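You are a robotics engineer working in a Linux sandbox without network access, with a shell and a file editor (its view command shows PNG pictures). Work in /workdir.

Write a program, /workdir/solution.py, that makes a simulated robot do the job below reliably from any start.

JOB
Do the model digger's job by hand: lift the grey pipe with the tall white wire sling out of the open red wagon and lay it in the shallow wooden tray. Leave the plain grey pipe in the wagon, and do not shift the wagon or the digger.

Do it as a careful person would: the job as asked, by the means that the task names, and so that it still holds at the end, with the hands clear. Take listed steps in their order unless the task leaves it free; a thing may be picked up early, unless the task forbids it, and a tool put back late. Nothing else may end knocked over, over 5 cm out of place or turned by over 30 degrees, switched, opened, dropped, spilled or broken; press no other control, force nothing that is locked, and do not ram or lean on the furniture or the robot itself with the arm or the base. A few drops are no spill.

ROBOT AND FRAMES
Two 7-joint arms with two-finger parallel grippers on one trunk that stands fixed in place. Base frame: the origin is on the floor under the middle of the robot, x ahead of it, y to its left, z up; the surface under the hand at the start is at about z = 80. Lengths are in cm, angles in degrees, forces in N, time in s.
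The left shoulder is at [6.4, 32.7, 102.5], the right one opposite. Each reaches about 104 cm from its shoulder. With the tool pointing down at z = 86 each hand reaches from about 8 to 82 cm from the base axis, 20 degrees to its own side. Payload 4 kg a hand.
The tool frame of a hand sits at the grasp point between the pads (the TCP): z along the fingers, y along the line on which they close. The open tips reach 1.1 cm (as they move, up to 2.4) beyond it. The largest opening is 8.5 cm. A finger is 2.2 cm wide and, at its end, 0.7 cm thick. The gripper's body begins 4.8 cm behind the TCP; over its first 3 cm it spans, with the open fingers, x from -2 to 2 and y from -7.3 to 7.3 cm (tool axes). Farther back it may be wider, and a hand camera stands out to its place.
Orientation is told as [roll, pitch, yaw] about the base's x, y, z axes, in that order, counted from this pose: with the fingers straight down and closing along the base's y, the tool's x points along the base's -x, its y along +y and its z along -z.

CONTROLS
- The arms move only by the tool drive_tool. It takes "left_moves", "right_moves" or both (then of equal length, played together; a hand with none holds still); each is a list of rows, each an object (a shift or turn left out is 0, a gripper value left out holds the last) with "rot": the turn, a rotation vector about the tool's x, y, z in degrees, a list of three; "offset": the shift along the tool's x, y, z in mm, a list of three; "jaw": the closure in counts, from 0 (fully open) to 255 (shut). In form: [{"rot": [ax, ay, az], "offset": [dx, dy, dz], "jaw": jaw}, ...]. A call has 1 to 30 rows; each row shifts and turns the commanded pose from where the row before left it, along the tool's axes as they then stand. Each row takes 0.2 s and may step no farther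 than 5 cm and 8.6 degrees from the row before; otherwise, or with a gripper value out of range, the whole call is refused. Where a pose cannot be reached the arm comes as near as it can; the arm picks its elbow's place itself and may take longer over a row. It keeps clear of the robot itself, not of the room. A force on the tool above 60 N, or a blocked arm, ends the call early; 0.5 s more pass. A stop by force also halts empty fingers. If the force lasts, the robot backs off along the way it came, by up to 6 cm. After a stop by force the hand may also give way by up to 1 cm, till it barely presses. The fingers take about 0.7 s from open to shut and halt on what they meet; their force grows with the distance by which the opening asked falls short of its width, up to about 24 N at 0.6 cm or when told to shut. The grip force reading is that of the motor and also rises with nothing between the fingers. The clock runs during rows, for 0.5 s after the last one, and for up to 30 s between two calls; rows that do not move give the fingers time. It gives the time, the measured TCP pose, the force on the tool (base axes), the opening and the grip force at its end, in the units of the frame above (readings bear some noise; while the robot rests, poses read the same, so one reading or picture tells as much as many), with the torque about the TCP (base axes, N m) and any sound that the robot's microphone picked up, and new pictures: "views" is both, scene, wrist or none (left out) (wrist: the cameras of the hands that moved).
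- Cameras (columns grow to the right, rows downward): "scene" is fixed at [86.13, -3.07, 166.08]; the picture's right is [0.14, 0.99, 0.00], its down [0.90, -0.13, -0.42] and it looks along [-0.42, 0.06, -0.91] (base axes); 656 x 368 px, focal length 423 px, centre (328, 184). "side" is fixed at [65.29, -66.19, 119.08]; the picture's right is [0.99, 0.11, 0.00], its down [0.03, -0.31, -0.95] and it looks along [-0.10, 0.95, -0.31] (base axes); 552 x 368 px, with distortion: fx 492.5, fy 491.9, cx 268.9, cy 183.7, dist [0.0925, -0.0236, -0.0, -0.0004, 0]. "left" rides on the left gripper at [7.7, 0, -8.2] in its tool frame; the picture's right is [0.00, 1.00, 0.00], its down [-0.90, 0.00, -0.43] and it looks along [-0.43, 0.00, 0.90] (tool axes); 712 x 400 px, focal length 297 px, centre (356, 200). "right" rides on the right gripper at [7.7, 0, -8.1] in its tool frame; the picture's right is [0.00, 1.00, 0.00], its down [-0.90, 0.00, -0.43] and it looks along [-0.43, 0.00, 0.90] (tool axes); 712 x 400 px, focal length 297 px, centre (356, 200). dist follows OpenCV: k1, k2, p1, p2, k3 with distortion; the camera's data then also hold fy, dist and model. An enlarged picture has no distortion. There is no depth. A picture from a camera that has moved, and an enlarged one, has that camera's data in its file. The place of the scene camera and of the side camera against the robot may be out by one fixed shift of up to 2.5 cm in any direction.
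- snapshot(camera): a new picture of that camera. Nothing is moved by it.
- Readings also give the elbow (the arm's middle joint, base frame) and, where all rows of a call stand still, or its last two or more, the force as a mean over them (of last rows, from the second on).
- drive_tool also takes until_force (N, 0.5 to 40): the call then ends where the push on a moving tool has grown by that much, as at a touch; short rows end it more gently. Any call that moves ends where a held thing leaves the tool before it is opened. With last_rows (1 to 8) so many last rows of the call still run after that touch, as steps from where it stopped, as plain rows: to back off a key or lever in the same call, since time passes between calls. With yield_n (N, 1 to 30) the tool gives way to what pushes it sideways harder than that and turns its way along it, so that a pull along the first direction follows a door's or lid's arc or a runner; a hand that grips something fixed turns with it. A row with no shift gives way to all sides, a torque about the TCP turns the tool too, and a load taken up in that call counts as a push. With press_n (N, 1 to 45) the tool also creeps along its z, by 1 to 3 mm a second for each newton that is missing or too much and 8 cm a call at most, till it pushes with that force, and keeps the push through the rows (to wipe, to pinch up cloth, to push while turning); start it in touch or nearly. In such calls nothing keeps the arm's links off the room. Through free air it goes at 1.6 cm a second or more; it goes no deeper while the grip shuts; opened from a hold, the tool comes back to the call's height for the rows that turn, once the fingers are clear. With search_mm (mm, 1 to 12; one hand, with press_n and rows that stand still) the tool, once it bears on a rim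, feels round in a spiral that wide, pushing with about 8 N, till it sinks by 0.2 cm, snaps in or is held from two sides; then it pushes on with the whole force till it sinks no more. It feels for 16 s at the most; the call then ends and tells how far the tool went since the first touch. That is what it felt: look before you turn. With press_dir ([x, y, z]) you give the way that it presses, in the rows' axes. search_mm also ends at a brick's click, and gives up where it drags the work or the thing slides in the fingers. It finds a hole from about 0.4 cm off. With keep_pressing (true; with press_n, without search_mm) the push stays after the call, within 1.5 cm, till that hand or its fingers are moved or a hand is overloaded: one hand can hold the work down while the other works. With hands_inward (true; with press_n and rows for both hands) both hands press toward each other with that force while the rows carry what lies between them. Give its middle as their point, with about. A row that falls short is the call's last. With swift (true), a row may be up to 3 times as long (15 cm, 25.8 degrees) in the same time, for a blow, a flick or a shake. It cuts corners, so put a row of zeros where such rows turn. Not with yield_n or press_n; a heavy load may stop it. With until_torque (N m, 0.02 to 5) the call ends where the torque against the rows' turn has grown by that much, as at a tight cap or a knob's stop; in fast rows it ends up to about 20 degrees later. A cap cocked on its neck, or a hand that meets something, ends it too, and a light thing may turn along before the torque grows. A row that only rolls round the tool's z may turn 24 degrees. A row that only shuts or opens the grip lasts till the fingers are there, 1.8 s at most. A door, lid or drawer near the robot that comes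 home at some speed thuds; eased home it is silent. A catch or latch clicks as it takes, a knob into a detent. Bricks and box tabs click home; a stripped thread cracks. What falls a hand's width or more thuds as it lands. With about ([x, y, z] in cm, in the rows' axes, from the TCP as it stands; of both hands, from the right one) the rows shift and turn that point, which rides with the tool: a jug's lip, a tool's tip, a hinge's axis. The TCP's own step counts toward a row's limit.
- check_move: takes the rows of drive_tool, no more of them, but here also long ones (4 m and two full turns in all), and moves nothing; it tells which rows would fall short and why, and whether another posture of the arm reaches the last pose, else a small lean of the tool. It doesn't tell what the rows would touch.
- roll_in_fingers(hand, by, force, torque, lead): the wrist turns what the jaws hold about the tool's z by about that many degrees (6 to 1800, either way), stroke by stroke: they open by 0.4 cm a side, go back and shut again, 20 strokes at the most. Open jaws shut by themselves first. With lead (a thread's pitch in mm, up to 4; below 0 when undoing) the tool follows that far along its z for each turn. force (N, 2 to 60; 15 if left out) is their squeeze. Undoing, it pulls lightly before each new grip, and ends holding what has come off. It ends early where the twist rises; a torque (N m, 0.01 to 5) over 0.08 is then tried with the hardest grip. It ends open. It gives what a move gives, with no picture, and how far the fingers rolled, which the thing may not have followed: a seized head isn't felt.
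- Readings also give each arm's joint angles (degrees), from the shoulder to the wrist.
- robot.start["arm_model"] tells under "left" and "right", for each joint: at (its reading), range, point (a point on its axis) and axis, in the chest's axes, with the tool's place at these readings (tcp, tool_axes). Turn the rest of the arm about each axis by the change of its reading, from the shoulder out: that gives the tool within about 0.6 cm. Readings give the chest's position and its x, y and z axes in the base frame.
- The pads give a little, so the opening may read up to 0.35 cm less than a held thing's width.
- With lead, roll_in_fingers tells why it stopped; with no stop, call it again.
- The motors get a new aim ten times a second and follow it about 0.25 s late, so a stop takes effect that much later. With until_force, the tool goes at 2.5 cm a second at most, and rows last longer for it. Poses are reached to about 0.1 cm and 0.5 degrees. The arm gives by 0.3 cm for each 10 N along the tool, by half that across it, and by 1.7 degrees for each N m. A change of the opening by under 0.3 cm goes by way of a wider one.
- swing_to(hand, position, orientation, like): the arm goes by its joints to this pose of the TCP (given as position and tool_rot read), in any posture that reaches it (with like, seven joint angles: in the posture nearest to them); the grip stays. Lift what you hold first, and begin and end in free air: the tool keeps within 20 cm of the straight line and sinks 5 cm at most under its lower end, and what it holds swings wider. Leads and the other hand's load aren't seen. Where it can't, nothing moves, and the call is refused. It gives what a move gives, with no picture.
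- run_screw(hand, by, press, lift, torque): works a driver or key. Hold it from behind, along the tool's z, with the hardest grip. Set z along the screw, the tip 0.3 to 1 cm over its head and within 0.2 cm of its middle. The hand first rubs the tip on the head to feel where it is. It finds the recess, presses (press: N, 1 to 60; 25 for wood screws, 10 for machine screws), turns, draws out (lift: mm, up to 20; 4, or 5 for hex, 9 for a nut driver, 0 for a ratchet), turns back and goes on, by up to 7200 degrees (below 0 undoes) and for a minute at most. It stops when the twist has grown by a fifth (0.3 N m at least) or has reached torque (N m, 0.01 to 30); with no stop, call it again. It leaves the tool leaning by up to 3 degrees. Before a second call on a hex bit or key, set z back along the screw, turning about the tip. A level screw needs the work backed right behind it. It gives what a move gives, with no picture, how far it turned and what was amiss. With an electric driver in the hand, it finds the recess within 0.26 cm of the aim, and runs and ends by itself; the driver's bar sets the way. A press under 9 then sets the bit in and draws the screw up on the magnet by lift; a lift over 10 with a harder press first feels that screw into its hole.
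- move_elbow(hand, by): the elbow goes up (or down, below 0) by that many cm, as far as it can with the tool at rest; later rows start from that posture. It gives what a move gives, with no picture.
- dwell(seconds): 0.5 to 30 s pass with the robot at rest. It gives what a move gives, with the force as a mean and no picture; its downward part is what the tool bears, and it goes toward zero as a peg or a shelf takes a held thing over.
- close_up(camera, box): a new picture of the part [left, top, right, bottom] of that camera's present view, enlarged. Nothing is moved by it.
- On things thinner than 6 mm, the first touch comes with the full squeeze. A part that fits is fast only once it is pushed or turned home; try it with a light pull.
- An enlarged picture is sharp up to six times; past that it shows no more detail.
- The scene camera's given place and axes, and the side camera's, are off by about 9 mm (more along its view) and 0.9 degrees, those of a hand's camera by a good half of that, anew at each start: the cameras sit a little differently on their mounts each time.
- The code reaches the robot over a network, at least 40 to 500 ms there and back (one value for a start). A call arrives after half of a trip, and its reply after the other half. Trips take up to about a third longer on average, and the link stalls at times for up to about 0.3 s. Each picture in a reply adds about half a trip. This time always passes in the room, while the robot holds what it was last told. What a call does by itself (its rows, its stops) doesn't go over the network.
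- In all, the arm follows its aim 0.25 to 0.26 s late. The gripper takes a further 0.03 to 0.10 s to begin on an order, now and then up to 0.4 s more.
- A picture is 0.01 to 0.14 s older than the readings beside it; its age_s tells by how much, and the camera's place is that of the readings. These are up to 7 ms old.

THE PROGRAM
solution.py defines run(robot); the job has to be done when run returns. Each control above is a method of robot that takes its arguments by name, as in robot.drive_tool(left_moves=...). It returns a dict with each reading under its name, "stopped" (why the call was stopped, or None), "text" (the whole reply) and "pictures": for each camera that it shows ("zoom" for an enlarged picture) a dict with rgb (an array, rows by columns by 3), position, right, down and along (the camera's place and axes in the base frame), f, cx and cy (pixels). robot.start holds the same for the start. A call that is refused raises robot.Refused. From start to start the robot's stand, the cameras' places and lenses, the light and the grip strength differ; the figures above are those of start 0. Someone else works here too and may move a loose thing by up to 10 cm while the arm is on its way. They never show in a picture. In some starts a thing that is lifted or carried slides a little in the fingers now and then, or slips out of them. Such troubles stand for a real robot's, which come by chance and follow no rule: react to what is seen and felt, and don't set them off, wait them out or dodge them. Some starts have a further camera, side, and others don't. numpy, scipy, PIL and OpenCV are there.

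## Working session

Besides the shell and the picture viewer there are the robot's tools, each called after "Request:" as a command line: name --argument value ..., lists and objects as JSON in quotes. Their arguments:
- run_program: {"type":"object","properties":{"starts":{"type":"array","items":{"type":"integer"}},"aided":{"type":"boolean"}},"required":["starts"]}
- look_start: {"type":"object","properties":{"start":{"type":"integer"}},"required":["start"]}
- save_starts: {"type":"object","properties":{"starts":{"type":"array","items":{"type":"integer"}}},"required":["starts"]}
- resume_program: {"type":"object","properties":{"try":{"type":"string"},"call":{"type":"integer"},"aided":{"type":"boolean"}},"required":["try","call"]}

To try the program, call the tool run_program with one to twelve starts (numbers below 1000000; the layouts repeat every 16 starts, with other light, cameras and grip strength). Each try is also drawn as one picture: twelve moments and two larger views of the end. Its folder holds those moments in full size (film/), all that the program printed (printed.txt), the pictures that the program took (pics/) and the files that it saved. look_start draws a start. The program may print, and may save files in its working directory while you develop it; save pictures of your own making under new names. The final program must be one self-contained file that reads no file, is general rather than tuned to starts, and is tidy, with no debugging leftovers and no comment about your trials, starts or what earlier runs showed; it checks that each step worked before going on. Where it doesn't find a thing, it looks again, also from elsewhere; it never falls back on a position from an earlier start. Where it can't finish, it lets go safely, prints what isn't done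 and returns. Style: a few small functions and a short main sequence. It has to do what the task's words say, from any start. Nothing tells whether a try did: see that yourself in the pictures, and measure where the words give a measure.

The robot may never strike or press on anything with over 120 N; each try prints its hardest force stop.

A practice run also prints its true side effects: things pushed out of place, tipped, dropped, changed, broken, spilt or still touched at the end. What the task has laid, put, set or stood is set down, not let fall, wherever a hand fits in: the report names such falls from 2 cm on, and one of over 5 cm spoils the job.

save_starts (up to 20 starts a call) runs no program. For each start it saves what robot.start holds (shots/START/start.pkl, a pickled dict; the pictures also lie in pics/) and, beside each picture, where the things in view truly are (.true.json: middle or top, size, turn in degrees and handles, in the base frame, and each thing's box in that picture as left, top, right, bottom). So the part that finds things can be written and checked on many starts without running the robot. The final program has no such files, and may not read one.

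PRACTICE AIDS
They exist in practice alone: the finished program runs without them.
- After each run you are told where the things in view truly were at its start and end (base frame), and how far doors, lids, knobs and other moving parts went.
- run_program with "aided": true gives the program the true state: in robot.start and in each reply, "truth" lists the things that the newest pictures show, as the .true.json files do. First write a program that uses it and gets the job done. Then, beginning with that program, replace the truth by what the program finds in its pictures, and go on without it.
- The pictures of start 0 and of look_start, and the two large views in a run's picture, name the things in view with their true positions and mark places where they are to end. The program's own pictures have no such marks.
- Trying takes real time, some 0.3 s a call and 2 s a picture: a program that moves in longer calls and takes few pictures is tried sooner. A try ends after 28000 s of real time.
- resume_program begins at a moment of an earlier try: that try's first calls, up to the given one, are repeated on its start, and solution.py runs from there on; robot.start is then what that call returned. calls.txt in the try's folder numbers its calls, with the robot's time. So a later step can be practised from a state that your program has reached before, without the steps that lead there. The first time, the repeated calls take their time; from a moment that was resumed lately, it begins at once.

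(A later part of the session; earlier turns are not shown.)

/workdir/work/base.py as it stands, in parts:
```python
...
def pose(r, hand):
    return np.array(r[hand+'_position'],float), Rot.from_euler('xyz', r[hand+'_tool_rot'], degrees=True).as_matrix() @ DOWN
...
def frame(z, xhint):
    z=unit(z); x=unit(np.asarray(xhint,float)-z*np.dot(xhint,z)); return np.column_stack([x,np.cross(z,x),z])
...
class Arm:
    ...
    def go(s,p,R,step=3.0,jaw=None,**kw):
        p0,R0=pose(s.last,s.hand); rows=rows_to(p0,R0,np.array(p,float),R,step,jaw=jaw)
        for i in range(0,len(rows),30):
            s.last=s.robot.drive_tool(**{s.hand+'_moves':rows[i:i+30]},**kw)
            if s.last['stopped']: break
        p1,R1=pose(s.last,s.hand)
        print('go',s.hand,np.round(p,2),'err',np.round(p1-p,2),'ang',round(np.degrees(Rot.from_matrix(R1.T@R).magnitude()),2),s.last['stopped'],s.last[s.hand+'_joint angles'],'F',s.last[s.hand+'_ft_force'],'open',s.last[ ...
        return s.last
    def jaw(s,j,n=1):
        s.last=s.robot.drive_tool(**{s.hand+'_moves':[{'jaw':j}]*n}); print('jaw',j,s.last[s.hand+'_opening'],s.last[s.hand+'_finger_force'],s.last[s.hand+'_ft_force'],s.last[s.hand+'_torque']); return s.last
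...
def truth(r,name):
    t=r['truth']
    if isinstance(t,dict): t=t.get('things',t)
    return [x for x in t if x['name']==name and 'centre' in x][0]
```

```bash
cd /workdir; ls runs/002_start0 runs/002_start0/pics; cat runs/002_start0/calls.txt | cut -c1-150 | head -8; python3 -c "
import cv2, numpy as np, glob
fs=sorted(glob.glob('runs/002_start0/pics/*.png')); print(fs)
fs=[f for f in fs if '000_' not in f]
ims=[cv2.imread(f) for f in fs]; print([i.shape for i in ims])
h=max(a.shape[0] for a in ims); w=max(a.shape[1] for a in ims)
ims=[np.pad(a,((0,h-a.shape[0]),(0,w-a.shape[1]),(0,0))) for a in ims]
if len(ims)%2: ims.append(ims[0]*0)
cv2.imwrite('work/m.png',np.vstack([np.hstack(ims[j:j+2]) for j in range(0,len(ims),2)]))
"
```

```text
runs/002_start0:
calls.txt
film
film.png
pics
printed.txt
solution.py

runs/002_start0/pics:
000_left.json
000_left.png
000_right.json
000_right.png
000_scene.json
000_scene.png
000_side.json
000_side.png
001_zoom.json
001_zoom.png
004_right.json
004_right.png
005_zoom.json
005_zoom.png
007_zoom.json
007_zoom.png
008_zoom.json
008_zoom.png
019_right.json
019_right.png
020_side.json
020_side.png
022_right.json
022_right.png
1 0.2 s close_up
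2 2.7 s drive_tool
3 4.5 s drive_tool
4 4.7 s snapshot
5 5.1 s close_up
6 5.5 s close_up
7 5.9 s close_up
8 7.0 s drive_tool
['runs/002_start0/pics/000_left.png', 'runs/002_start0/pics/000_right.png', 'runs/002_start0/pics/000_scene.png', 'runs/002_start0/pics/000_side.png', 'runs/002_start0/pics/001_zoom.png', 'runs/002_start0/pics/004_right.png', 'runs/002_start0/pics/005_zoom.png', 'runs/002_start0/pics/007_zoom.png', 'runs/002_start0/pics/008_zoom.png', 'runs/002_start0/pics/019_right.png', 'runs/002_start0/pics/020_side.png', 'runs/002_start0/pics/022_right.png']
[(372, 552, 3), (400, 712, 3), (400, 712, 3), (400, 712, 3), (400, 712, 3), (400, 712, 3), (368, 552, 3), (400, 712, 3)]
```

View /workdir/work/m.png

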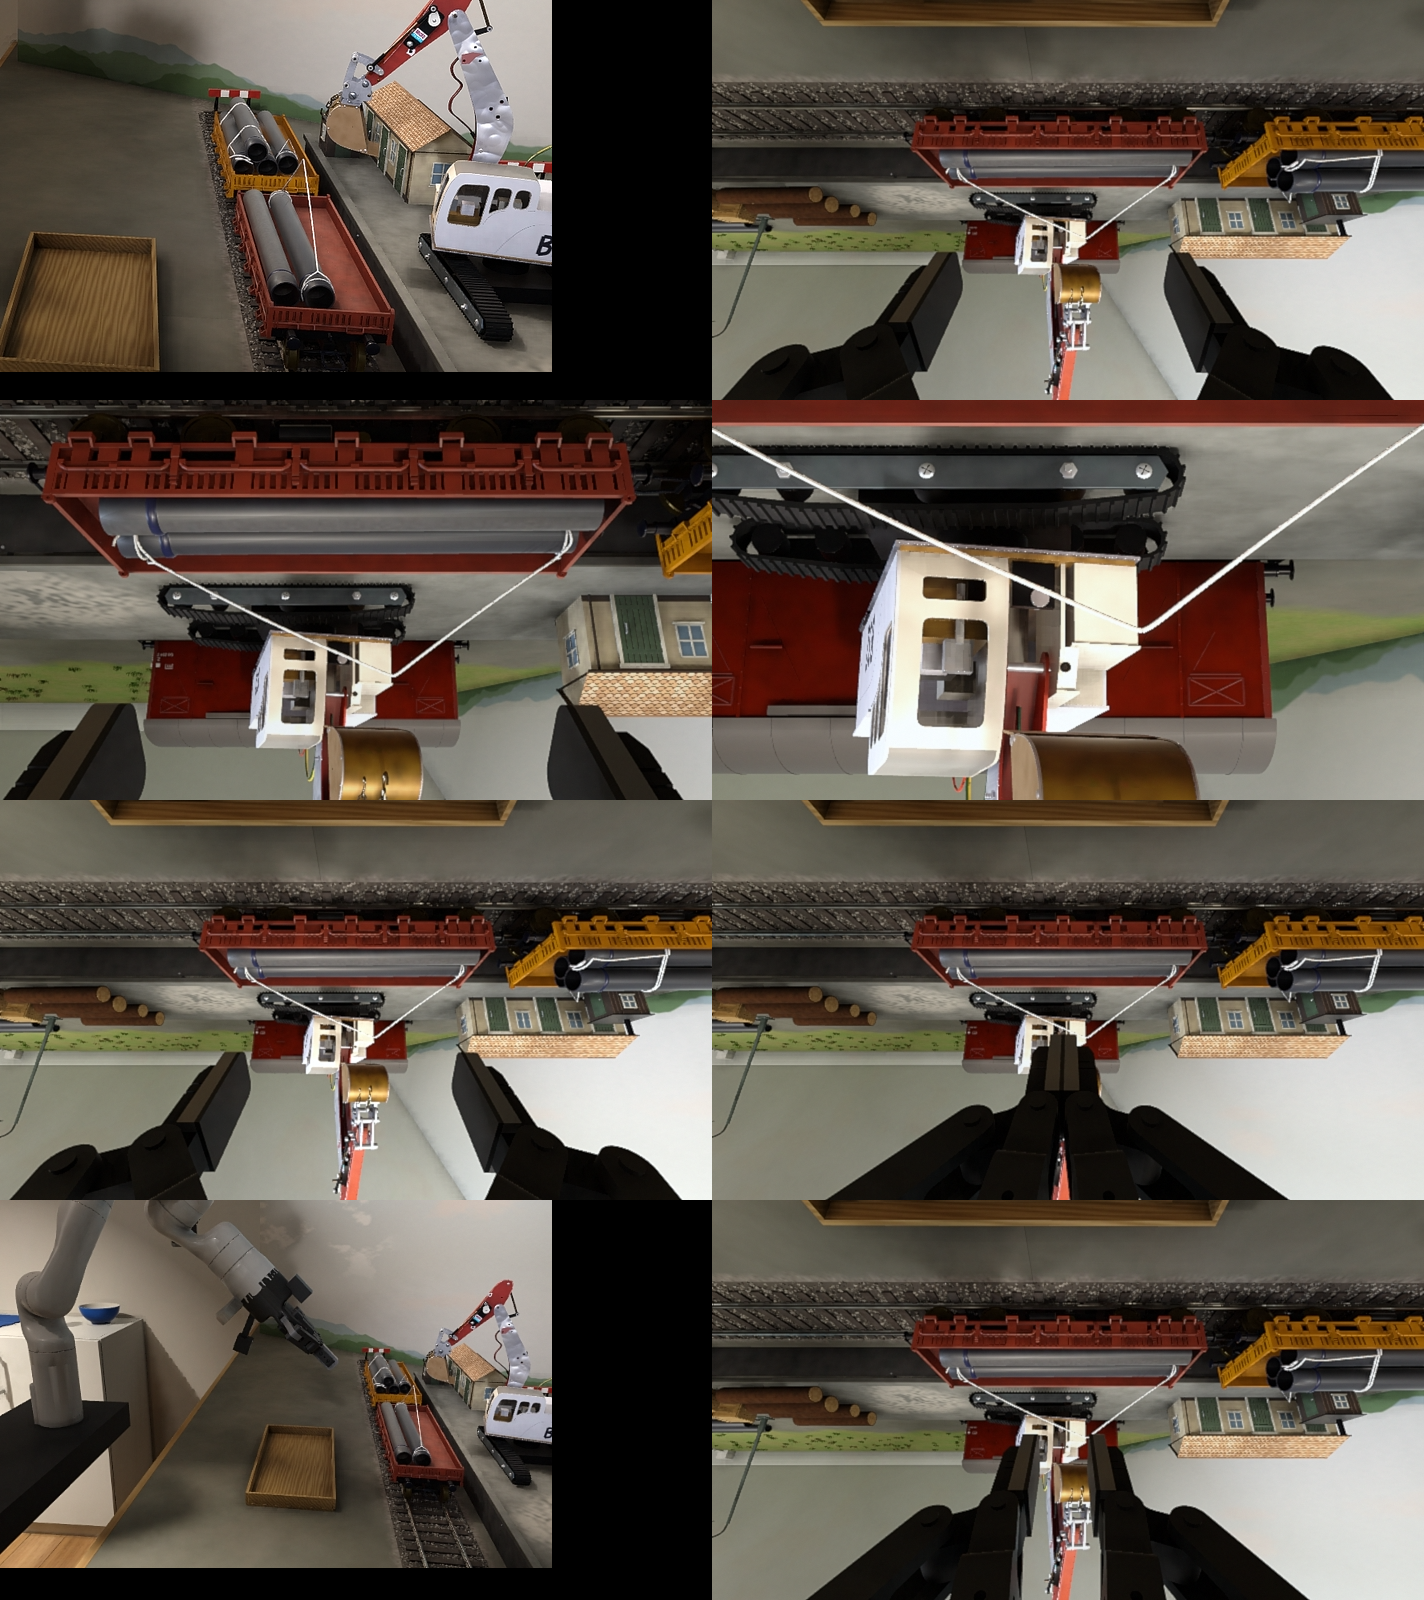

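```bash
cd /workdir; cat work/base.py > solution.py; cat >> solution.py <<'EOF'
def show(robot,tag,cam='scene'):
    r=robot.snapshot(camera=cam)
    out=[]
    for n in ['pipe with the wire sling','pipe tray','grey pipe','red wagon']:
        try:
            t=truth(r,n); out.append((n[:9],t['centre'],t['yaw'],t['tilt'],t['foot_top_z']))
        except IndexError: pass
    print(tag,r.get('t'),out); return r
def run(robot):
    c=np.array(truth(robot.start,'pipe with the wire sling')['centre'])
    a=Arm(robot,'right')
    sl=np.radians(26.8); d=np.array([0,np.cos(sl),np.sin(sl)]); n=np.array([0,np.sin(sl),-np.cos(sl)])
    t=np.radians(58); z=np.cos(t)*n+np.sin(t)*np.array([1.,0,0])
    R=frame(z,d)
    apex=np.array([c[0],c[1]+1.8,93.15]); g=apex-2.6*d
    a.go(g-16*z+[0,0,3],R,jaw=190)
    r=show(robot,'view','right')
    a.go(g-6*z,R)
    r=show(robot,'pre','right'); show(robot,'pre')
    c=np.array(truth(r,'pipe with the wire sling')['centre'])
    apex=np.array([c[0],c[1]+1.8,93.15]); g=apex-2.6*d
    a.go(g-6*z,R)
    a.go(g-0.5*z,R,step=1.0)
    show(robot,'at','right')
    a.jaw(255)
    show(robot,'shut','right')
    if 'side' in robot.start['pictures']: robot.close_up(camera='side',box=[300,80,552,300])
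    g=g-0.5*z
    a.go(g+[0,0,1.2],R,step=0.4)
    a.go(g+[-0.8,0,3.2],R,step=0.5)
    show(robot,'lifted','right'); print(a.last['text'])
    r=show(robot,'lifted')
    T=np.array(truth(r,'pipe tray')['centre'])
    sh=T-c; sh[2]=0
    a.go(g+sh+[0,0,3.2],R,step=1.5)
    show(robot,'over','right'); show(robot,'over')
    a.go(g+sh+[0,0,-4.3],R,step=1.0)
    a.go(g+sh+[0,0,-5.3],R,step=0.2,until_force=2.0)
    show(robot,'down','right')
    if 'side' in robot.start['pictures']: robot.close_up(camera='side',box=[150,100,402,320])
    a.jaw(190)
    show(robot,'open','right')
    p,_=pose(a.last,'right')
    a.go(p-6*z,R,step=1.0)
    a.go(p-10*z+[0,0,8],R)
    robot.dwell(seconds=2)
    show(robot,'end','right'); show(robot,'end')
EOF
cat > work/mont.py <<'EOF'
import cv2, numpy as np, glob, sys
def mont(fs,out,cols=2,scale=1.0):
    ims=[]
    for f in fs:
        im=cv2.imread(f) if isinstance(f,str) else f
        if scale!=1: im=cv2.resize(im,None,fx=scale,fy=scale,interpolation=cv2.INTER_AREA)
        if isinstance(f,str): cv2.putText(im,f.split('/')[-1][:-4],(3,14),0,0.5,(0,255,255),1)
        ims.append(im)
    h=max(a.shape[0] for a in ims); w=max(a.shape[1] for a in ims)
    ims=[np.pad(a,((0,h-a.shape[0]),(0,w-a.shape[1]),(0,0))) for a in ims]
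    while len(ims)%cols: ims.append(ims[0]*0)
    cv2.imwrite(out,np.vstack([np.hstack(ims[j:j+cols]) for j in range(0,len(ims),cols)]))
if __name__=='__main__':
    fs=[f for f in sorted(glob.glob(sys.argv[1])) if '/000_' not in f]
    mont(fs,'work/m.png',int(sys.argv[2]),float(sys.argv[3]))
EOF
```

```text
(no output)
```

Request:
run_program --starts '[0]' --aided true

```text
start 0: the program crashed; ended at 17 s after 15 calls; force stops 0; side effects: slung pipe is still touched; picture: runs/003_start0/film.png
truly, at the start (base frame, cm): pipe with the wire sling middle [78.9, 7.7, 89.2], turned -90.0 degrees; pipe tray top [61.0, 5.0, 80.3], turned -90.0 degrees; pipe tray middle [61.0, 5.0, 81.0], turned -90.0 degrees
truly, at the end (base frame, cm): pipe with the wire sling middle [78.0, 7.8, 92.3], turned -90.0 degrees; pipe tray top [61.0, 5.0, 80.3], turned -90.0 degrees; lifting hook middle [80.8, 9.3, 98.3], turned to -0.0 degrees (shut 0.0, open 70.0); brown digger bucket middle [83.1, 8.7, 96.9], turned -117.0 degrees; digger coupler middle [82.7, 8.9, 99.6], turned to -0.0 degrees (shut 0.0, open 22.0); bucket link middle [82.0, 9.0, 101.2], turned to 0.0 degrees (shut 0.0, open 80.0); bucket rocker middle [83.2, 8.7, 101.9], turned to -0.0 degrees (shut 0.0, open 80.0); grey pipe middle [76.6, 8.1, 86.3], turned -90.0 degrees; red wagon middle [79.4, 7.6, 84.0], turned -90.0 degrees; servo push rod middle [85.1, 6.8, 104.2], turned to 0.0 degrees (shut 0.0, open 80.0); digger stick middle [87.1, 7.7, 105.3], turned to -0.0 degrees (shut 0.0, open 28.0); servo horn middle [87.1, 6.4, 106.1], turned to -0.0 degrees (shut 0.0, open 80.0); digger boom middle [91.7, 6.6, 99.1], turned to 20.0 degrees (shut 0.0, open 24.0); red wagon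 third wheelset middle [79.4, 13.7, 82.3], turned to -5.4 degrees (shut 0.0, open 360.0); stick servo horn middle [90.4, 6.9, 104.8], turned to -0.0 degrees (shut 0.0, open 80.0); red wagon first wheelset middle [79.4, -3.9, 82.3], turned to -5.4 degrees (shut 0.0, open 360.0)
truly, parts that move: lifting hook turns from 0 (shut) to 70 (open) degrees: -0 at the start, -0 to -0 on the way, -0 at the end; bucket link turns from 0 (shut) to 80 (open) degrees: 0 at the start, 0 to 0 on the way, 0 at the end; digger coupler turns from 0 (shut) to 22 (open) degrees: -0 at the start, -0 to -0 on the way, -0 at the end; bucket rocker turns from 0 (shut) to 80 (open) degrees: -0 at the start, -0 to -0 on the way, -0 at the end; servo push rod turns from 0 (shut) to 80 (open) degrees: 0 at the start, 0 to 0 on the way, 0 at the end; servo horn turns from 0 (shut) to 80 (open) degrees: -0 at the start, -0 to -0 on the way, -0 at the end; digger stick turns from 0 (shut) to 28 (open) degrees: -0 at the start, -0 to -0 on the way, -0 at the end; red wagon second wheelset turns from 0 (shut) to 360 (open) degrees: 0 at the start, 0 to 0 on the way, 0 at the end
[-0.11  0.07 -0.19] ang 0.41 None [51.6, 55.4, 30.6, 80.6, -14.2, -9.1, 43.6] F [-0.3, 0.4, 0.2] open 2.2
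at None [('pipe with', [78.9, 7.7, 89.2], -90.0, 0, [85.1, 93.2]), ('grey pipe', [76.5, 7.9, 86.3], -90.0, 0, [85.1, 87.4]), ('red wagon', [79.4, 7.5, 84.0], -90.0, 0, [81.6, 86.3])]
jaw 255 0.09 16.6 [0.4, -0.7, 2.9] [-0.04, -0.01, 0.02]
shut None [('pipe with', [78.7, 7.9, 89.2], -90.0, 1, [85.1, 93.2]), ('grey pipe', [76.4, 8.1, 86.3], -90.0, 4, [85.1, 87.5]), ('red wagon', [79.4, 7.7, 84.0], -90.0, 0, [81.6, 86.3])]
go right [78.48  7.06 93.41] err [0.13 0.   0.04] ang 0.37 None [51.0, 54.0, 30.1, 80.0, -13.5, -7.7, 43.7] F [0.6, -0.6, 0.5] open 0.09
go right [77.68  7.06 95.41] err [-0.01  0.02 -0.04] ang 0.22 None [52.8, 51.9, 31.8, 81.7, -13.8, -7.1, 43.8] F [-0.5, -0.8, 0.3] open 0.09
lifted None [('pipe with', [78.0, 7.8, 92.3], -90.0, 1, [88.2, 96.5]), ('grey pipe', [76.6, 8.1, 86.3], -90.0, 0, [85.1, 87.4]), ('red wagon', [79.4, 7.6, 84.0], -90.0, 0, [81.6, 86.3])]
t: 16.0
left_position: [38.69, 24.94, 114.5]
left_tool_rot: [0.0, -0.1, 0.0]
left_ft_force: [-0.6, 0.6, 0.0]
left_torque: [0.01, -0.02, 0.03]
left_opening: 8.53
left_finger_force: 0.0
left_joint angles: [127.4, -30.7, 73.0, 86.8, 29.9, 101.3, 129.5]
left_elbow: [19.63, 49.12, 139.37]
right_position: [77.67, 7.08, 95.37]
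right_tool_rot: [58.2, 26.9, -90.0]
right_ft_force: [-0.5, -0.8, 0.3]
right_torque: [0.02, 0.0, 0.02]
right_opening: 0.09
right_finger_force: 16.5
right_joint angles: [52.8, 51.9, 31.8, 81.7, -13.8, -7.1, 43.8]
right_elbow: [26.48, -6.86, 128.08]
right joints allow a turn about the tool's z of: [360.0, -300.0]
chest position: [-0.01, -0.01, 102.48]
chest axes: [[1.0, 0.0, 0.0], [0.0, 1.0, 0.0], [0.0, 0.0, 1.0]]
lifted None [('pipe with', [78.0, 7.8, 92.3], -90.0, 1, [88.2, 96.5]), ('grey pipe', [76.6, 8.1, 86.3], -90.0, 0, [85.1, 87.4]), ('red wagon', [79.4, 7.6, 84.0], -90.0, 0, [81.6, 86.3])]
Traceback (most recent call last):
  File "solution.py", line 72, in run
    T=np.array(truth(r,'pipe tray')['centre'])
               ~~~~~^^^^^^^^^^^^^^^
  File "solution.py", line 39, in truth
    return [x for x in t if x['name']==name and 'centre' in x][0]
           ~~~~~~~~~~~~~~~~~~~~~~~~~~~~~~~~~~~~~~~~~~~~~~~~~~~^^^
IndexError: list index out of range
```

```bash
cd /workdir; head -8 runs/003_start0/printed.txt; python3 work/mont.py 'runs/003_start0/pics/*.png' 2 0.9
```

```text
go right [ 65.33   3.36 102.55] err [-0.11 -0.17  0.14] ang 0.22 None [69.4, 34.5, 42.6, 104.6, -17.0, -9.5, 48.5] F [-1.1, 0.1, 0.3] open 2.2
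view None [('pipe with', [78.9, 7.7, 89.2], -90.0, 0, [85.1, 93.2]), ('pipe tray', [61.0, 5.0, 81.0], -90.0, 0, [80.0, 82.0]), ('grey pipe', [76.5, 7.9, 86.3], -90.0, 0, [85.1, 87.4]), ('red wagon', [79.4, 7.5, 84.0], -90.0, 0, [81.6, 86.3])]
go right [73.81  5.75 94.82] err [ 0.24  0.01 -0.27] ang 0.32 None [55.8, 49.2, 32.2, 90.7, -14.7, -12.9, 44.3] F [-0.3, 0.6, -0.6] open 2.2
pre None [('pipe with', [78.9, 7.7, 89.2], -90.0, 0, [85.1, 93.2]), ('grey pipe', [76.5, 7.9, 86.3], -90.0, 0, [85.1, 87.4]), ('red wagon', [79.4, 7.5, 84.0], -90.0, 0, [81.6, 86.3])]
pre None [('pipe with', [78.9, 7.7, 89.2], -90.0, 0, [85.1, 93.2]), ('grey pipe', [76.5, 7.9, 86.3], -90.0, 0, [85.1, 87.4]), ('red wagon', [79.4, 7.5, 84.0], -90.0, 0, [81.6, 86.3])]
go right [73.81  5.75 94.82] err [-0.03  0.02  0.07] ang 0.29 None [56.1, 48.7, 32.5, 91.0, -14.7, -12.8, 44.4] F [0.2, 0.2, 0.0] open 2.2
go right [78.48  7.06 92.21] err [-0.11  0.07 -0.19] ang 0.41 None [51.6, 55.4, 30.6, 80.6, -14.2, -9.1, 43.6] F [-0.3, 0.4, 0.2] open 2.2
at None [('pipe with', [78.9, 7.7, 89.2], -90.0, 0, [85.1, 93.2]), ('grey pipe', [76.5, 7.9, 86.3], -90.0, 0, [85.1, 87.4]), ('red wagon', [79.4, 7.5, 84.0], -90.0, 0, [81.6, 86.3])]
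```

View /workdir/work/m.png

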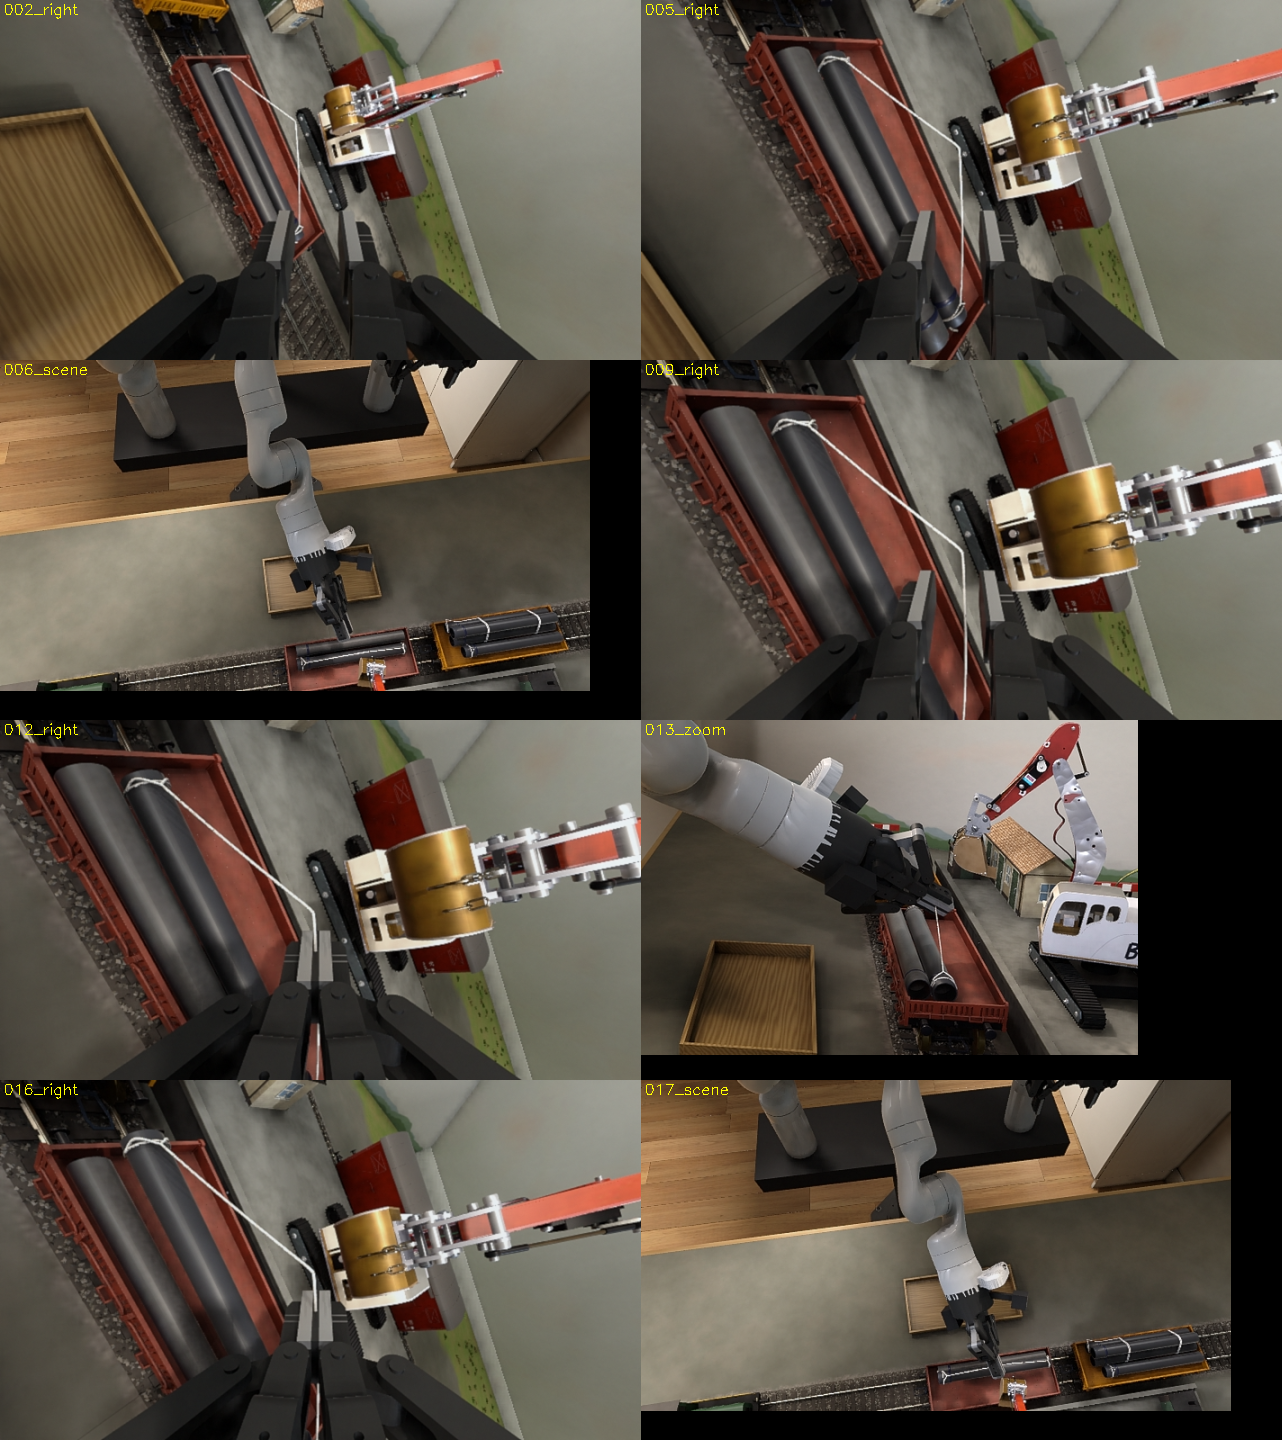

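```bash
cd /workdir; python3 - <<'EOF'
s=open('solution.py').read()
s=s.replace("""    a.go(g-0.5*z,R,step=1.0)
""","""    a.go(g-0.5*z,R,step=1.0)
    a.go(g-0.5*z,R,step=1.0)
    a.go(g-0.5*z,R,step=1.0)
""")
s=s.replace("""    r=show(robot,'lifted')
    T=np.array(truth(r,'pipe tray')['centre'])
""","")
s=s.replace("; print(a.last['text'])","")
s=s.replace("""    r=show(robot,'view','right')
""","""    r=show(robot,'view','right')
    try: T=np.array(truth(r,'pipe tray')['centre'])
    except IndexError: T=np.array(truth(robot.start,'pipe tray')['centre'])
""")
s=s.replace("; show(robot,'pre')","").replace("; show(robot,'over')","").replace("    show(robot,'at','right')\n","").replace("    show(robot,'shut','right')\n","")
s=s.replace("    if 'side' in robot.start['pictures']: robot.close_up(camera='side',box=[300,80,552,300])\n","")
open('solution.py','w').write(s)
EOF
```

```text
(no output)
```

Request:
run_program --starts '[0,1,2,3,4,5,6,7]' --aided true

```text
start 0: the program ran to its end; ended at 34 s after 25 calls; force stops 0; side effects: none; picture: runs/004_start0/film.png
truly, at the start (base frame, cm): pipe with the wire sling middle [78.9, 7.7, 89.2], turned -90.0 degrees; pipe tray top [61.0, 5.0, 80.3], turned -90.0 degrees; pipe tray middle [61.0, 5.0, 81.0], turned -90.0 degrees
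truly, at the end (base frame, cm): pipe with the wire sling middle [61.0, 4.9, 84.4], turned -90.0 degrees; pipe tray top [61.0, 5.0, 80.3], turned -90.0 degrees; pipe tray middle [61.0, 5.0, 81.0], turned -90.0 degrees; grey pipe middle [76.8, 7.9, 86.3], turned -90.0 degrees; lifting hook middle [80.8, 9.3, 98.3], turned to -0.0 degrees (shut 0.0, open 70.0); bucket link middle [82.0, 9.0, 101.2], turned to 0.0 degrees (shut 0.0, open 80.0); brown digger bucket middle [83.1, 8.7, 96.9], turned -117.0 degrees; digger coupler middle [82.7, 8.9, 99.6], turned to -0.0 degrees (shut 0.0, open 22.0); bucket rocker middle [83.2, 8.7, 101.9], turned to -0.0 degrees (shut 0.0, open 80.0); red wagon middle [79.4, 7.6, 84.0], turned -90.0 degrees; red wagon second wheelset middle [79.4, 1.3, 82.3], turned to -5.5 degrees (shut 0.0, open 360.0); red wagon first wheelset middle [79.4, -3.9, 82.3], turned to -5.5 degrees (shut 0.0, open 360.0); red wagon coupling loop middle [79.4, -7.0, 83.3], turned to -0.0 degrees (shut 0.0, open 50.0); servo push rod middle [85.1, 6.8, 104.2], turned to 0.0 degrees (shut 0.0, open 80.0); red wagon third wheelset middle [79.4, 13.7, 82.3], turned to -5.5 degrees (shut 0.0, open 360.0); servo horn middle [87.1, 6.4, 106.1], turned to -0.0 degrees (shut 0.0, open 80.0)
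truly, parts that move: lifting hook turns from 0 (shut) to 70 (open) degrees: -0 at the start, -0 to -0 on the way, -0 at the end; bucket link turns from 0 (shut) to 80 (open) degrees: 0 at the start, 0 to 0 on the way, 0 at the end; digger coupler turns from 0 (shut) to 22 (open) degrees: -0 at the start, -0 to -0 on the way, -0 at the end; bucket rocker turns from 0 (shut) to 80 (open) degrees: -0 at the start, -0 to -0 on the way, -0 at the end; servo push rod turns from 0 (shut) to 80 (open) degrees: 0 at the start, 0 to 0 on the way, 0 at the end; servo horn turns from 0 (shut) to 80 (open) degrees: -0 at the start, -0 to -0 on the way, -0 at the end; digger stick turns from 0 (shut) to 28 (open) degrees: -0 at the start, -0 to -0 on the way, -0 at the end; red wagon second wheelset turns from 0 (shut) to 360 (open) degrees: 0 at the start, -5.5 to 0 on the way, -5.5 at the end
8.5, 43.7] F [-0.2, -0.4, -0.9] open 0.09
go right [77.68  7.06 95.41] err [0.01 0.09 0.07] ang 0.23 None [52.7, 51.8, 31.6, 81.3, -13.7, -6.6, 43.8] F [0.2, 1.1, -0.1] open 0.09
lifted None [('pipe with', [78.1, 7.8, 92.3], -91.0, 1, [88.1, 96.4]), ('grey pipe', [76.8, 7.9, 86.3], -90.0, 0, [85.1, 87.4]), ('red wagon', [79.4, 7.6, 84.0], -90.0, 0, [81.6, 86.3])]
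go right [60.58  4.36 95.41] err [-0.08 -0.05  0.15] ang 0.26 None [73.8, 40.3, 40.2, 113.3, -23.1, -21.3, 47.2] F [0.1, 0.4, 0.7] open 0.09
over None [('pipe with', [60.9, 5.0, 92.4], -90.0, 0, [88.3, 96.4]), ('pipe tray', [61.0, 5.0, 81.0], -90.0, 0, [80.0, 82.0]), ('grey pipe', [76.8, 7.9, 86.3], -90.0, 0, [85.1, 87.4]), ('red wagon', [79.4, 7.6, 84.0], -90.0, 0, [81.6, 86.3])]
go right [60.58  4.36 87.91] err [ 0.16  0.08 -0.15] ang 0.22 None [69.1, 50.0, 33.6, 114.3, -22.0, -32.0, 41.1] F [0.1, -0.4, -0.5] open 0.09
go right [60.58  4.36 86.91] err [ 0.07 -0.02  0.68] ang 0.28 stopped in row 4 (right hand): the force on the tool changed by as much as was asked; the commanded pose now lies on the row's line, as far along as the tool got [69.0, 50.1, 33.5, 114.5, -22.0, -32.3, 40.9] F [0.8, 0.6, 0.0] open 0.09
down None [('pipe with', [61.0, 5.0, 84.4], -90.0, 0, [80.4, 88.5]), ('pipe tray', [61.0, 5.0, 81.0], -90.0, 0, [80.0, 82.0]), ('grey pipe', [76.8, 7.9, 86.3], -90.0, 0, [85.1, 87.4]), ('red wagon', [79.4, 7.6, 84.0], -90.0, 0, [81.6, 86.3])]
jaw 190 2.2 0.0 [0.3, 0.0, 0.7] [0.0, 0.02, 0.01]
open None [('pipe with', [61.0, 4.9, 84.4], -90.0, 0, [80.4, 88.5]), ('pipe tray', [61.0, 5.0, 81.0], -90.0, 0, [80.0, 82.0]), ('grey pipe', [76.8, 7.9, 86.3], -90.0, 0, [85.1, 87.4]), ('red wagon', [79.4, 7.6, 84.0], -90.0, 0, [81.6, 86.3])]
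go right [55.57  2.9  90.43] err [-0.04 -0.04 -0.07] ang 0.49 None [76.4, 44.4, 36.6, 123.0, -25.6, -33.6, 43.2] F [-0.2, -0.1, -0.2] open 2.2
go right [ 52.18   1.94 100.32] err [-0.04  0.03 -0.21] ang 0.43 None [92.4, 30.7, 52.8, 124.5, -34.0, -19.5, 56.4] F [-0.1, -0.7, -0.8] open 2.2
end None [('pipe with', [61.0, 4.9, 84.4], -90.0, 0, [80.4, 88.5]), ('pipe tray', [61.0, 5.0, 81.0], -90.0, 0, [80.0, 82.0]), ('grey pipe', [76.8, 7.9, 86.3], -90.0, 0, [85.1, 87.4]), ('red wagon', [79.4, 7.6, 84.0], -90.0, 0, [81.6, 86.3])]
end None [('pipe with', [61.0, 4.9, 84.4], -90.0, 0, [80.4, 88.5]), ('pipe tray', [61.0, 5.0, 81.0], -90.0, 0, [80.0, 82.0]), ('grey pipe', [76.8, 7.9, 86.3], -90.0, 0, [85.1, 87.4]), ('red wagon', [79.4, 7.6, 84.0], -90.0, 0, [81.6, 86.3])]

start 1: the program ran to its end; ended at 31 s after 25 calls; force stops 0; side effects: pipe was pushed out of place; picture: runs/004_start1/film.png
truly, at the start (base frame, cm): pipe with the wire sling middle [83.9, 2.7, 89.2], turned -90.0 degrees; pipe tray top [66.0, 0.0, 80.3], turned -90.0 degrees; pipe tray middle [66.0, 0.0, 81.0], turned -90.0 degrees
truly, at the end (base frame, cm): pipe with the wire sling middle [85.1, 2.1, 89.2], turned -93.0 degrees; pipe tray top [66.0, 0.0, 80.3], turned -90.0 degrees; pipe tray middle [66.0, 0.0, 81.0], turned -90.0 degrees; grey pipe middle [81.8, 3.0, 86.3], turned -90.0 degrees; lifting hook middle [85.8, 4.3, 98.3], turned to -0.0 degrees (shut 0.0, open 70.0); bucket link middle [87.0, 4.0, 101.2], turned to 0.0 degrees (shut 0.0, open 80.0); brown digger bucket middle [88.1, 3.7, 96.9], turned -117.0 degrees; digger coupler middle [87.7, 3.9, 99.6], turned to -0.0 degrees (shut 0.0, open 22.0); bucket rocker middle [88.2, 3.7, 101.9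], turned to -0.0 degrees (shut 0.0, open 80.0); red wagon middle [84.4, 2.6, 84.0], turned -90.0 degrees; red wagon second wheelset middle [84.4, -3.7, 82.3], turned to -5.9 degrees (shut 0.0, open 360.0); red wagon first wheelset middle [84.4, -8.9, 82.3], turned to -5.9 degrees (shut 0.0, open 360.0); red wagon coupling loop middle [84.4, -12.0, 83.3], turned to -0.0 degrees (shut 0.0, open 50.0); servo push rod middle [90.1, 1.8, 104.3], turned to 0.0 degrees (shut 0.0, open 80.0); red wagon third wheelset middle [84.4, 8.7, 82.3], turned to -5.9 degrees (shut 0.0, open 360.0); servo horn middle [92.1, 1.4, 106.1], turned to -0.0 degrees (shut 0.0, open 80.0)
truly, parts that move: bucket link turns from 0 (shut) to 80 (open) degrees: 0 at the start, 0 to 0 on the way, 0 at the end; digger coupler turns from 0 (shut) to 22 (open) degrees: -0 at the start, -0 to -0 on the way, -0 at the end; bucket rocker turns from 0 (shut) to 80 (open) degrees: -0 at the start, -0 to -0 on the way, -0 at the end; servo push rod turns from 0 (shut) to 80 (open) degrees: 0 at the start, 0 to 0 on the way, 0 at the end; servo horn turns from 0 (shut) to 80 (open) degrees: -0 at the start, -0 to -0 on the way, -0 at the end; digger stick turns from 0 (shut) to 28 (open) degrees: -0 at the start, -0 to -0 on the way, -0 at the end; red wagon second wheelset turns from 0 (shut) to 360 (open) degrees: 0 at the start, -5.9 to 0 on the way, -5.9 at the end; stick servo horn turns from 0 (shut) to 80 (open) degrees: -0 at the start, -0 to -0 on the way, -0 at the end
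.02 -0.01] ang 0.47 None [37.9, 53.9, 19.0, 76.1, -10.1, -8.7, 50.7] F [-0.1, 0.3, 0.0] open 0.12
go right [82.68  2.06 95.41] err [ 0.04 -0.03  0.05] ang 0.27 stopped in row 5 (right hand): the held thing left the tool; the commanded pose is now the measured one [40.0, 51.7, 21.5, 77.1, -11.0, -6.8, 50.5] F [0.1, -0.4, 0.3] open 0.01
lifted None [('pipe with', [85.1, 2.1, 89.2], -93.0, 0, [85.1, 93.2]), ('grey pipe', [81.8, 3.0, 86.3], -90.0, 36, [84.7, 87.9]), ('red wagon', [84.4, 2.6, 84.0], -90.0, 0, [81.6, 86.3])]
go right [65.58 -0.64 95.41] err [0.   0.04 0.12] ang 0.17 None [56.3, 38.0, 28.2, 112.1, -16.3, -25.3, 50.7] F [-0.2, -0.1, -0.1] open 0.01
over None [('pipe with', [85.1, 2.1, 89.2], -93.0, 0, [85.1, 93.2]), ('pipe tray', [66.0, 0.0, 81.0], -90.0, 0, [80.0, 82.0]), ('grey pipe', [81.8, 3.0, 86.3], -90.0, 36, [84.7, 87.9]), ('red wagon', [84.4, 2.6, 84.0], -90.0, 0, [81.6, 86.3])]
go right [65.58 -0.64 87.91] err [ 0.03  0.   -0.16] ang 0.2 None [52.4, 47.7, 22.6, 113.3, -16.7, -36.4, 48.0] F [0.0, 1.1, 0.5] open 0.01
go right [65.58 -0.64 86.91] err [ 0.   -0.05  0.05] ang 0.41 None [51.6, 48.6, 22.0, 113.5, -15.6, -37.7, 47.4] F [0.4, -0.7, 1.3] open 0.01
down None [('pipe with', [85.1, 2.1, 89.2], -93.0, 0, [85.1, 93.2]), ('pipe tray', [66.0, 0.0, 81.0], -90.0, 0, [80.0, 82.0]), ('grey pipe', [81.8, 3.0, 86.3], -90.0, 36, [84.7, 87.9]), ('red wagon', [84.4, 2.6, 84.0], -90.0, 0, [81.6, 86.3])]
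jaw 190 2.18 0.0 [0.7, 1.2, 0.3] [0.02, -0.02, 0.02]
open None [('pipe with', [85.1, 2.1, 89.2], -93.0, 0, [85.1, 93.2]), ('pipe tray', [66.0, 0.0, 81.0], -90.0, 0, [80.0, 82.0]), ('grey pipe', [81.8, 3.0, 86.3], -90.0, 36, [84.7, 87.9]), ('red wagon', [84.4, 2.6, 84.0], -90.0, 0, [81.6, 86.3])]
go right [60.49 -2.11 89.81] err [-0.03  0.06  0.01] ang 0.1 None [56.5, 42.1, 23.5, 122.7, -18.6, -39.7, 48.8] F [0.5, 0.7, -0.1] open 2.18
go right [57.1  -3.07 99.7 ] err [0.13 0.12 0.26] ang 0.18 None [67.1, 25.6, 33.2, 124.7, -26.0, -25.8, 60.7] F [0.1, -0.2, -0.5] open 2.18
end None [('pipe with', [85.1, 2.1, 89.2], -93.0, 0, [85.1, 93.2]), ('pipe tray', [66.0, 0.0, 81.0], -90.0, 0, [80.0, 82.0]), ('grey pipe', [81.8, 3.0, 86.3], -90.0, 36, [84.7, 87.9]), ('red wagon', [84.4, 2.6, 84.0], -90.0, 0, [81.6, 86.3])]
end None [('pipe with', [85.1, 2.1, 89.2], -93.0, 0, [85.1, 93.2]), ('pipe tray', [66.0, 0.0, 81.0], -90.0, 0, [80.0, 82.0]), ('grey pipe', [81.8, 3.0, 86.3], -90.0, 36, [84.7, 87.9]), ('red wagon', [84.4, 2.6, 84.0], -90.0, 0, [81.6, 86.3])]

start 2: the program ran to its end; ended at 32 s after 25 calls; force stops 0; side effects: none; picture: runs/004_start2/film.png
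truly, at the start (base frame, cm): pipe with the wire sling middle [78.9, 2.7, 89.2], turned -90.0 degrees; pipe tray top [61.0, 0.0, 80.3], turned -90.0 degrees; pipe tray middle [61.0, 0.0, 81.0], turned -90.0 degrees; bucket link middle [82.0, 4.0, 101.2], turned to 0.0 degrees (shut 0.0, open 80.0); grey pipe middle [76.5, 2.9, 86.3], turned -90.0 degrees; bucket rocker middle [83.2, 3.7, 101.9], turned to -0.0 degrees (shut 0.0, open 80.0); red wagon coupling loop middle [79.4, -12.2, 83.3], turned to -0.0 degrees (shut 0.0, open 50.0); digger coupler middle [82.7, 3.9, 99.6], turned to -0.0 degrees (shut 0.0, open 22.0); brown digger bucket middle [83.1, 3.7, 96.9], turned -117.0 degrees; red wagon first wheelset middle [79.4, -9.1, 82.3], turned to 0.0 degrees (shut 0.0, open 360.0); servo push rod middle [85.1, 1.8, 104.3], turned to 0.0 degrees (shut 0.0, open 80.0); red wagon second wheelset middle [79.4, -3.8, 82.3], turned to 0.0 degrees (shut 0.0, open 360.0)
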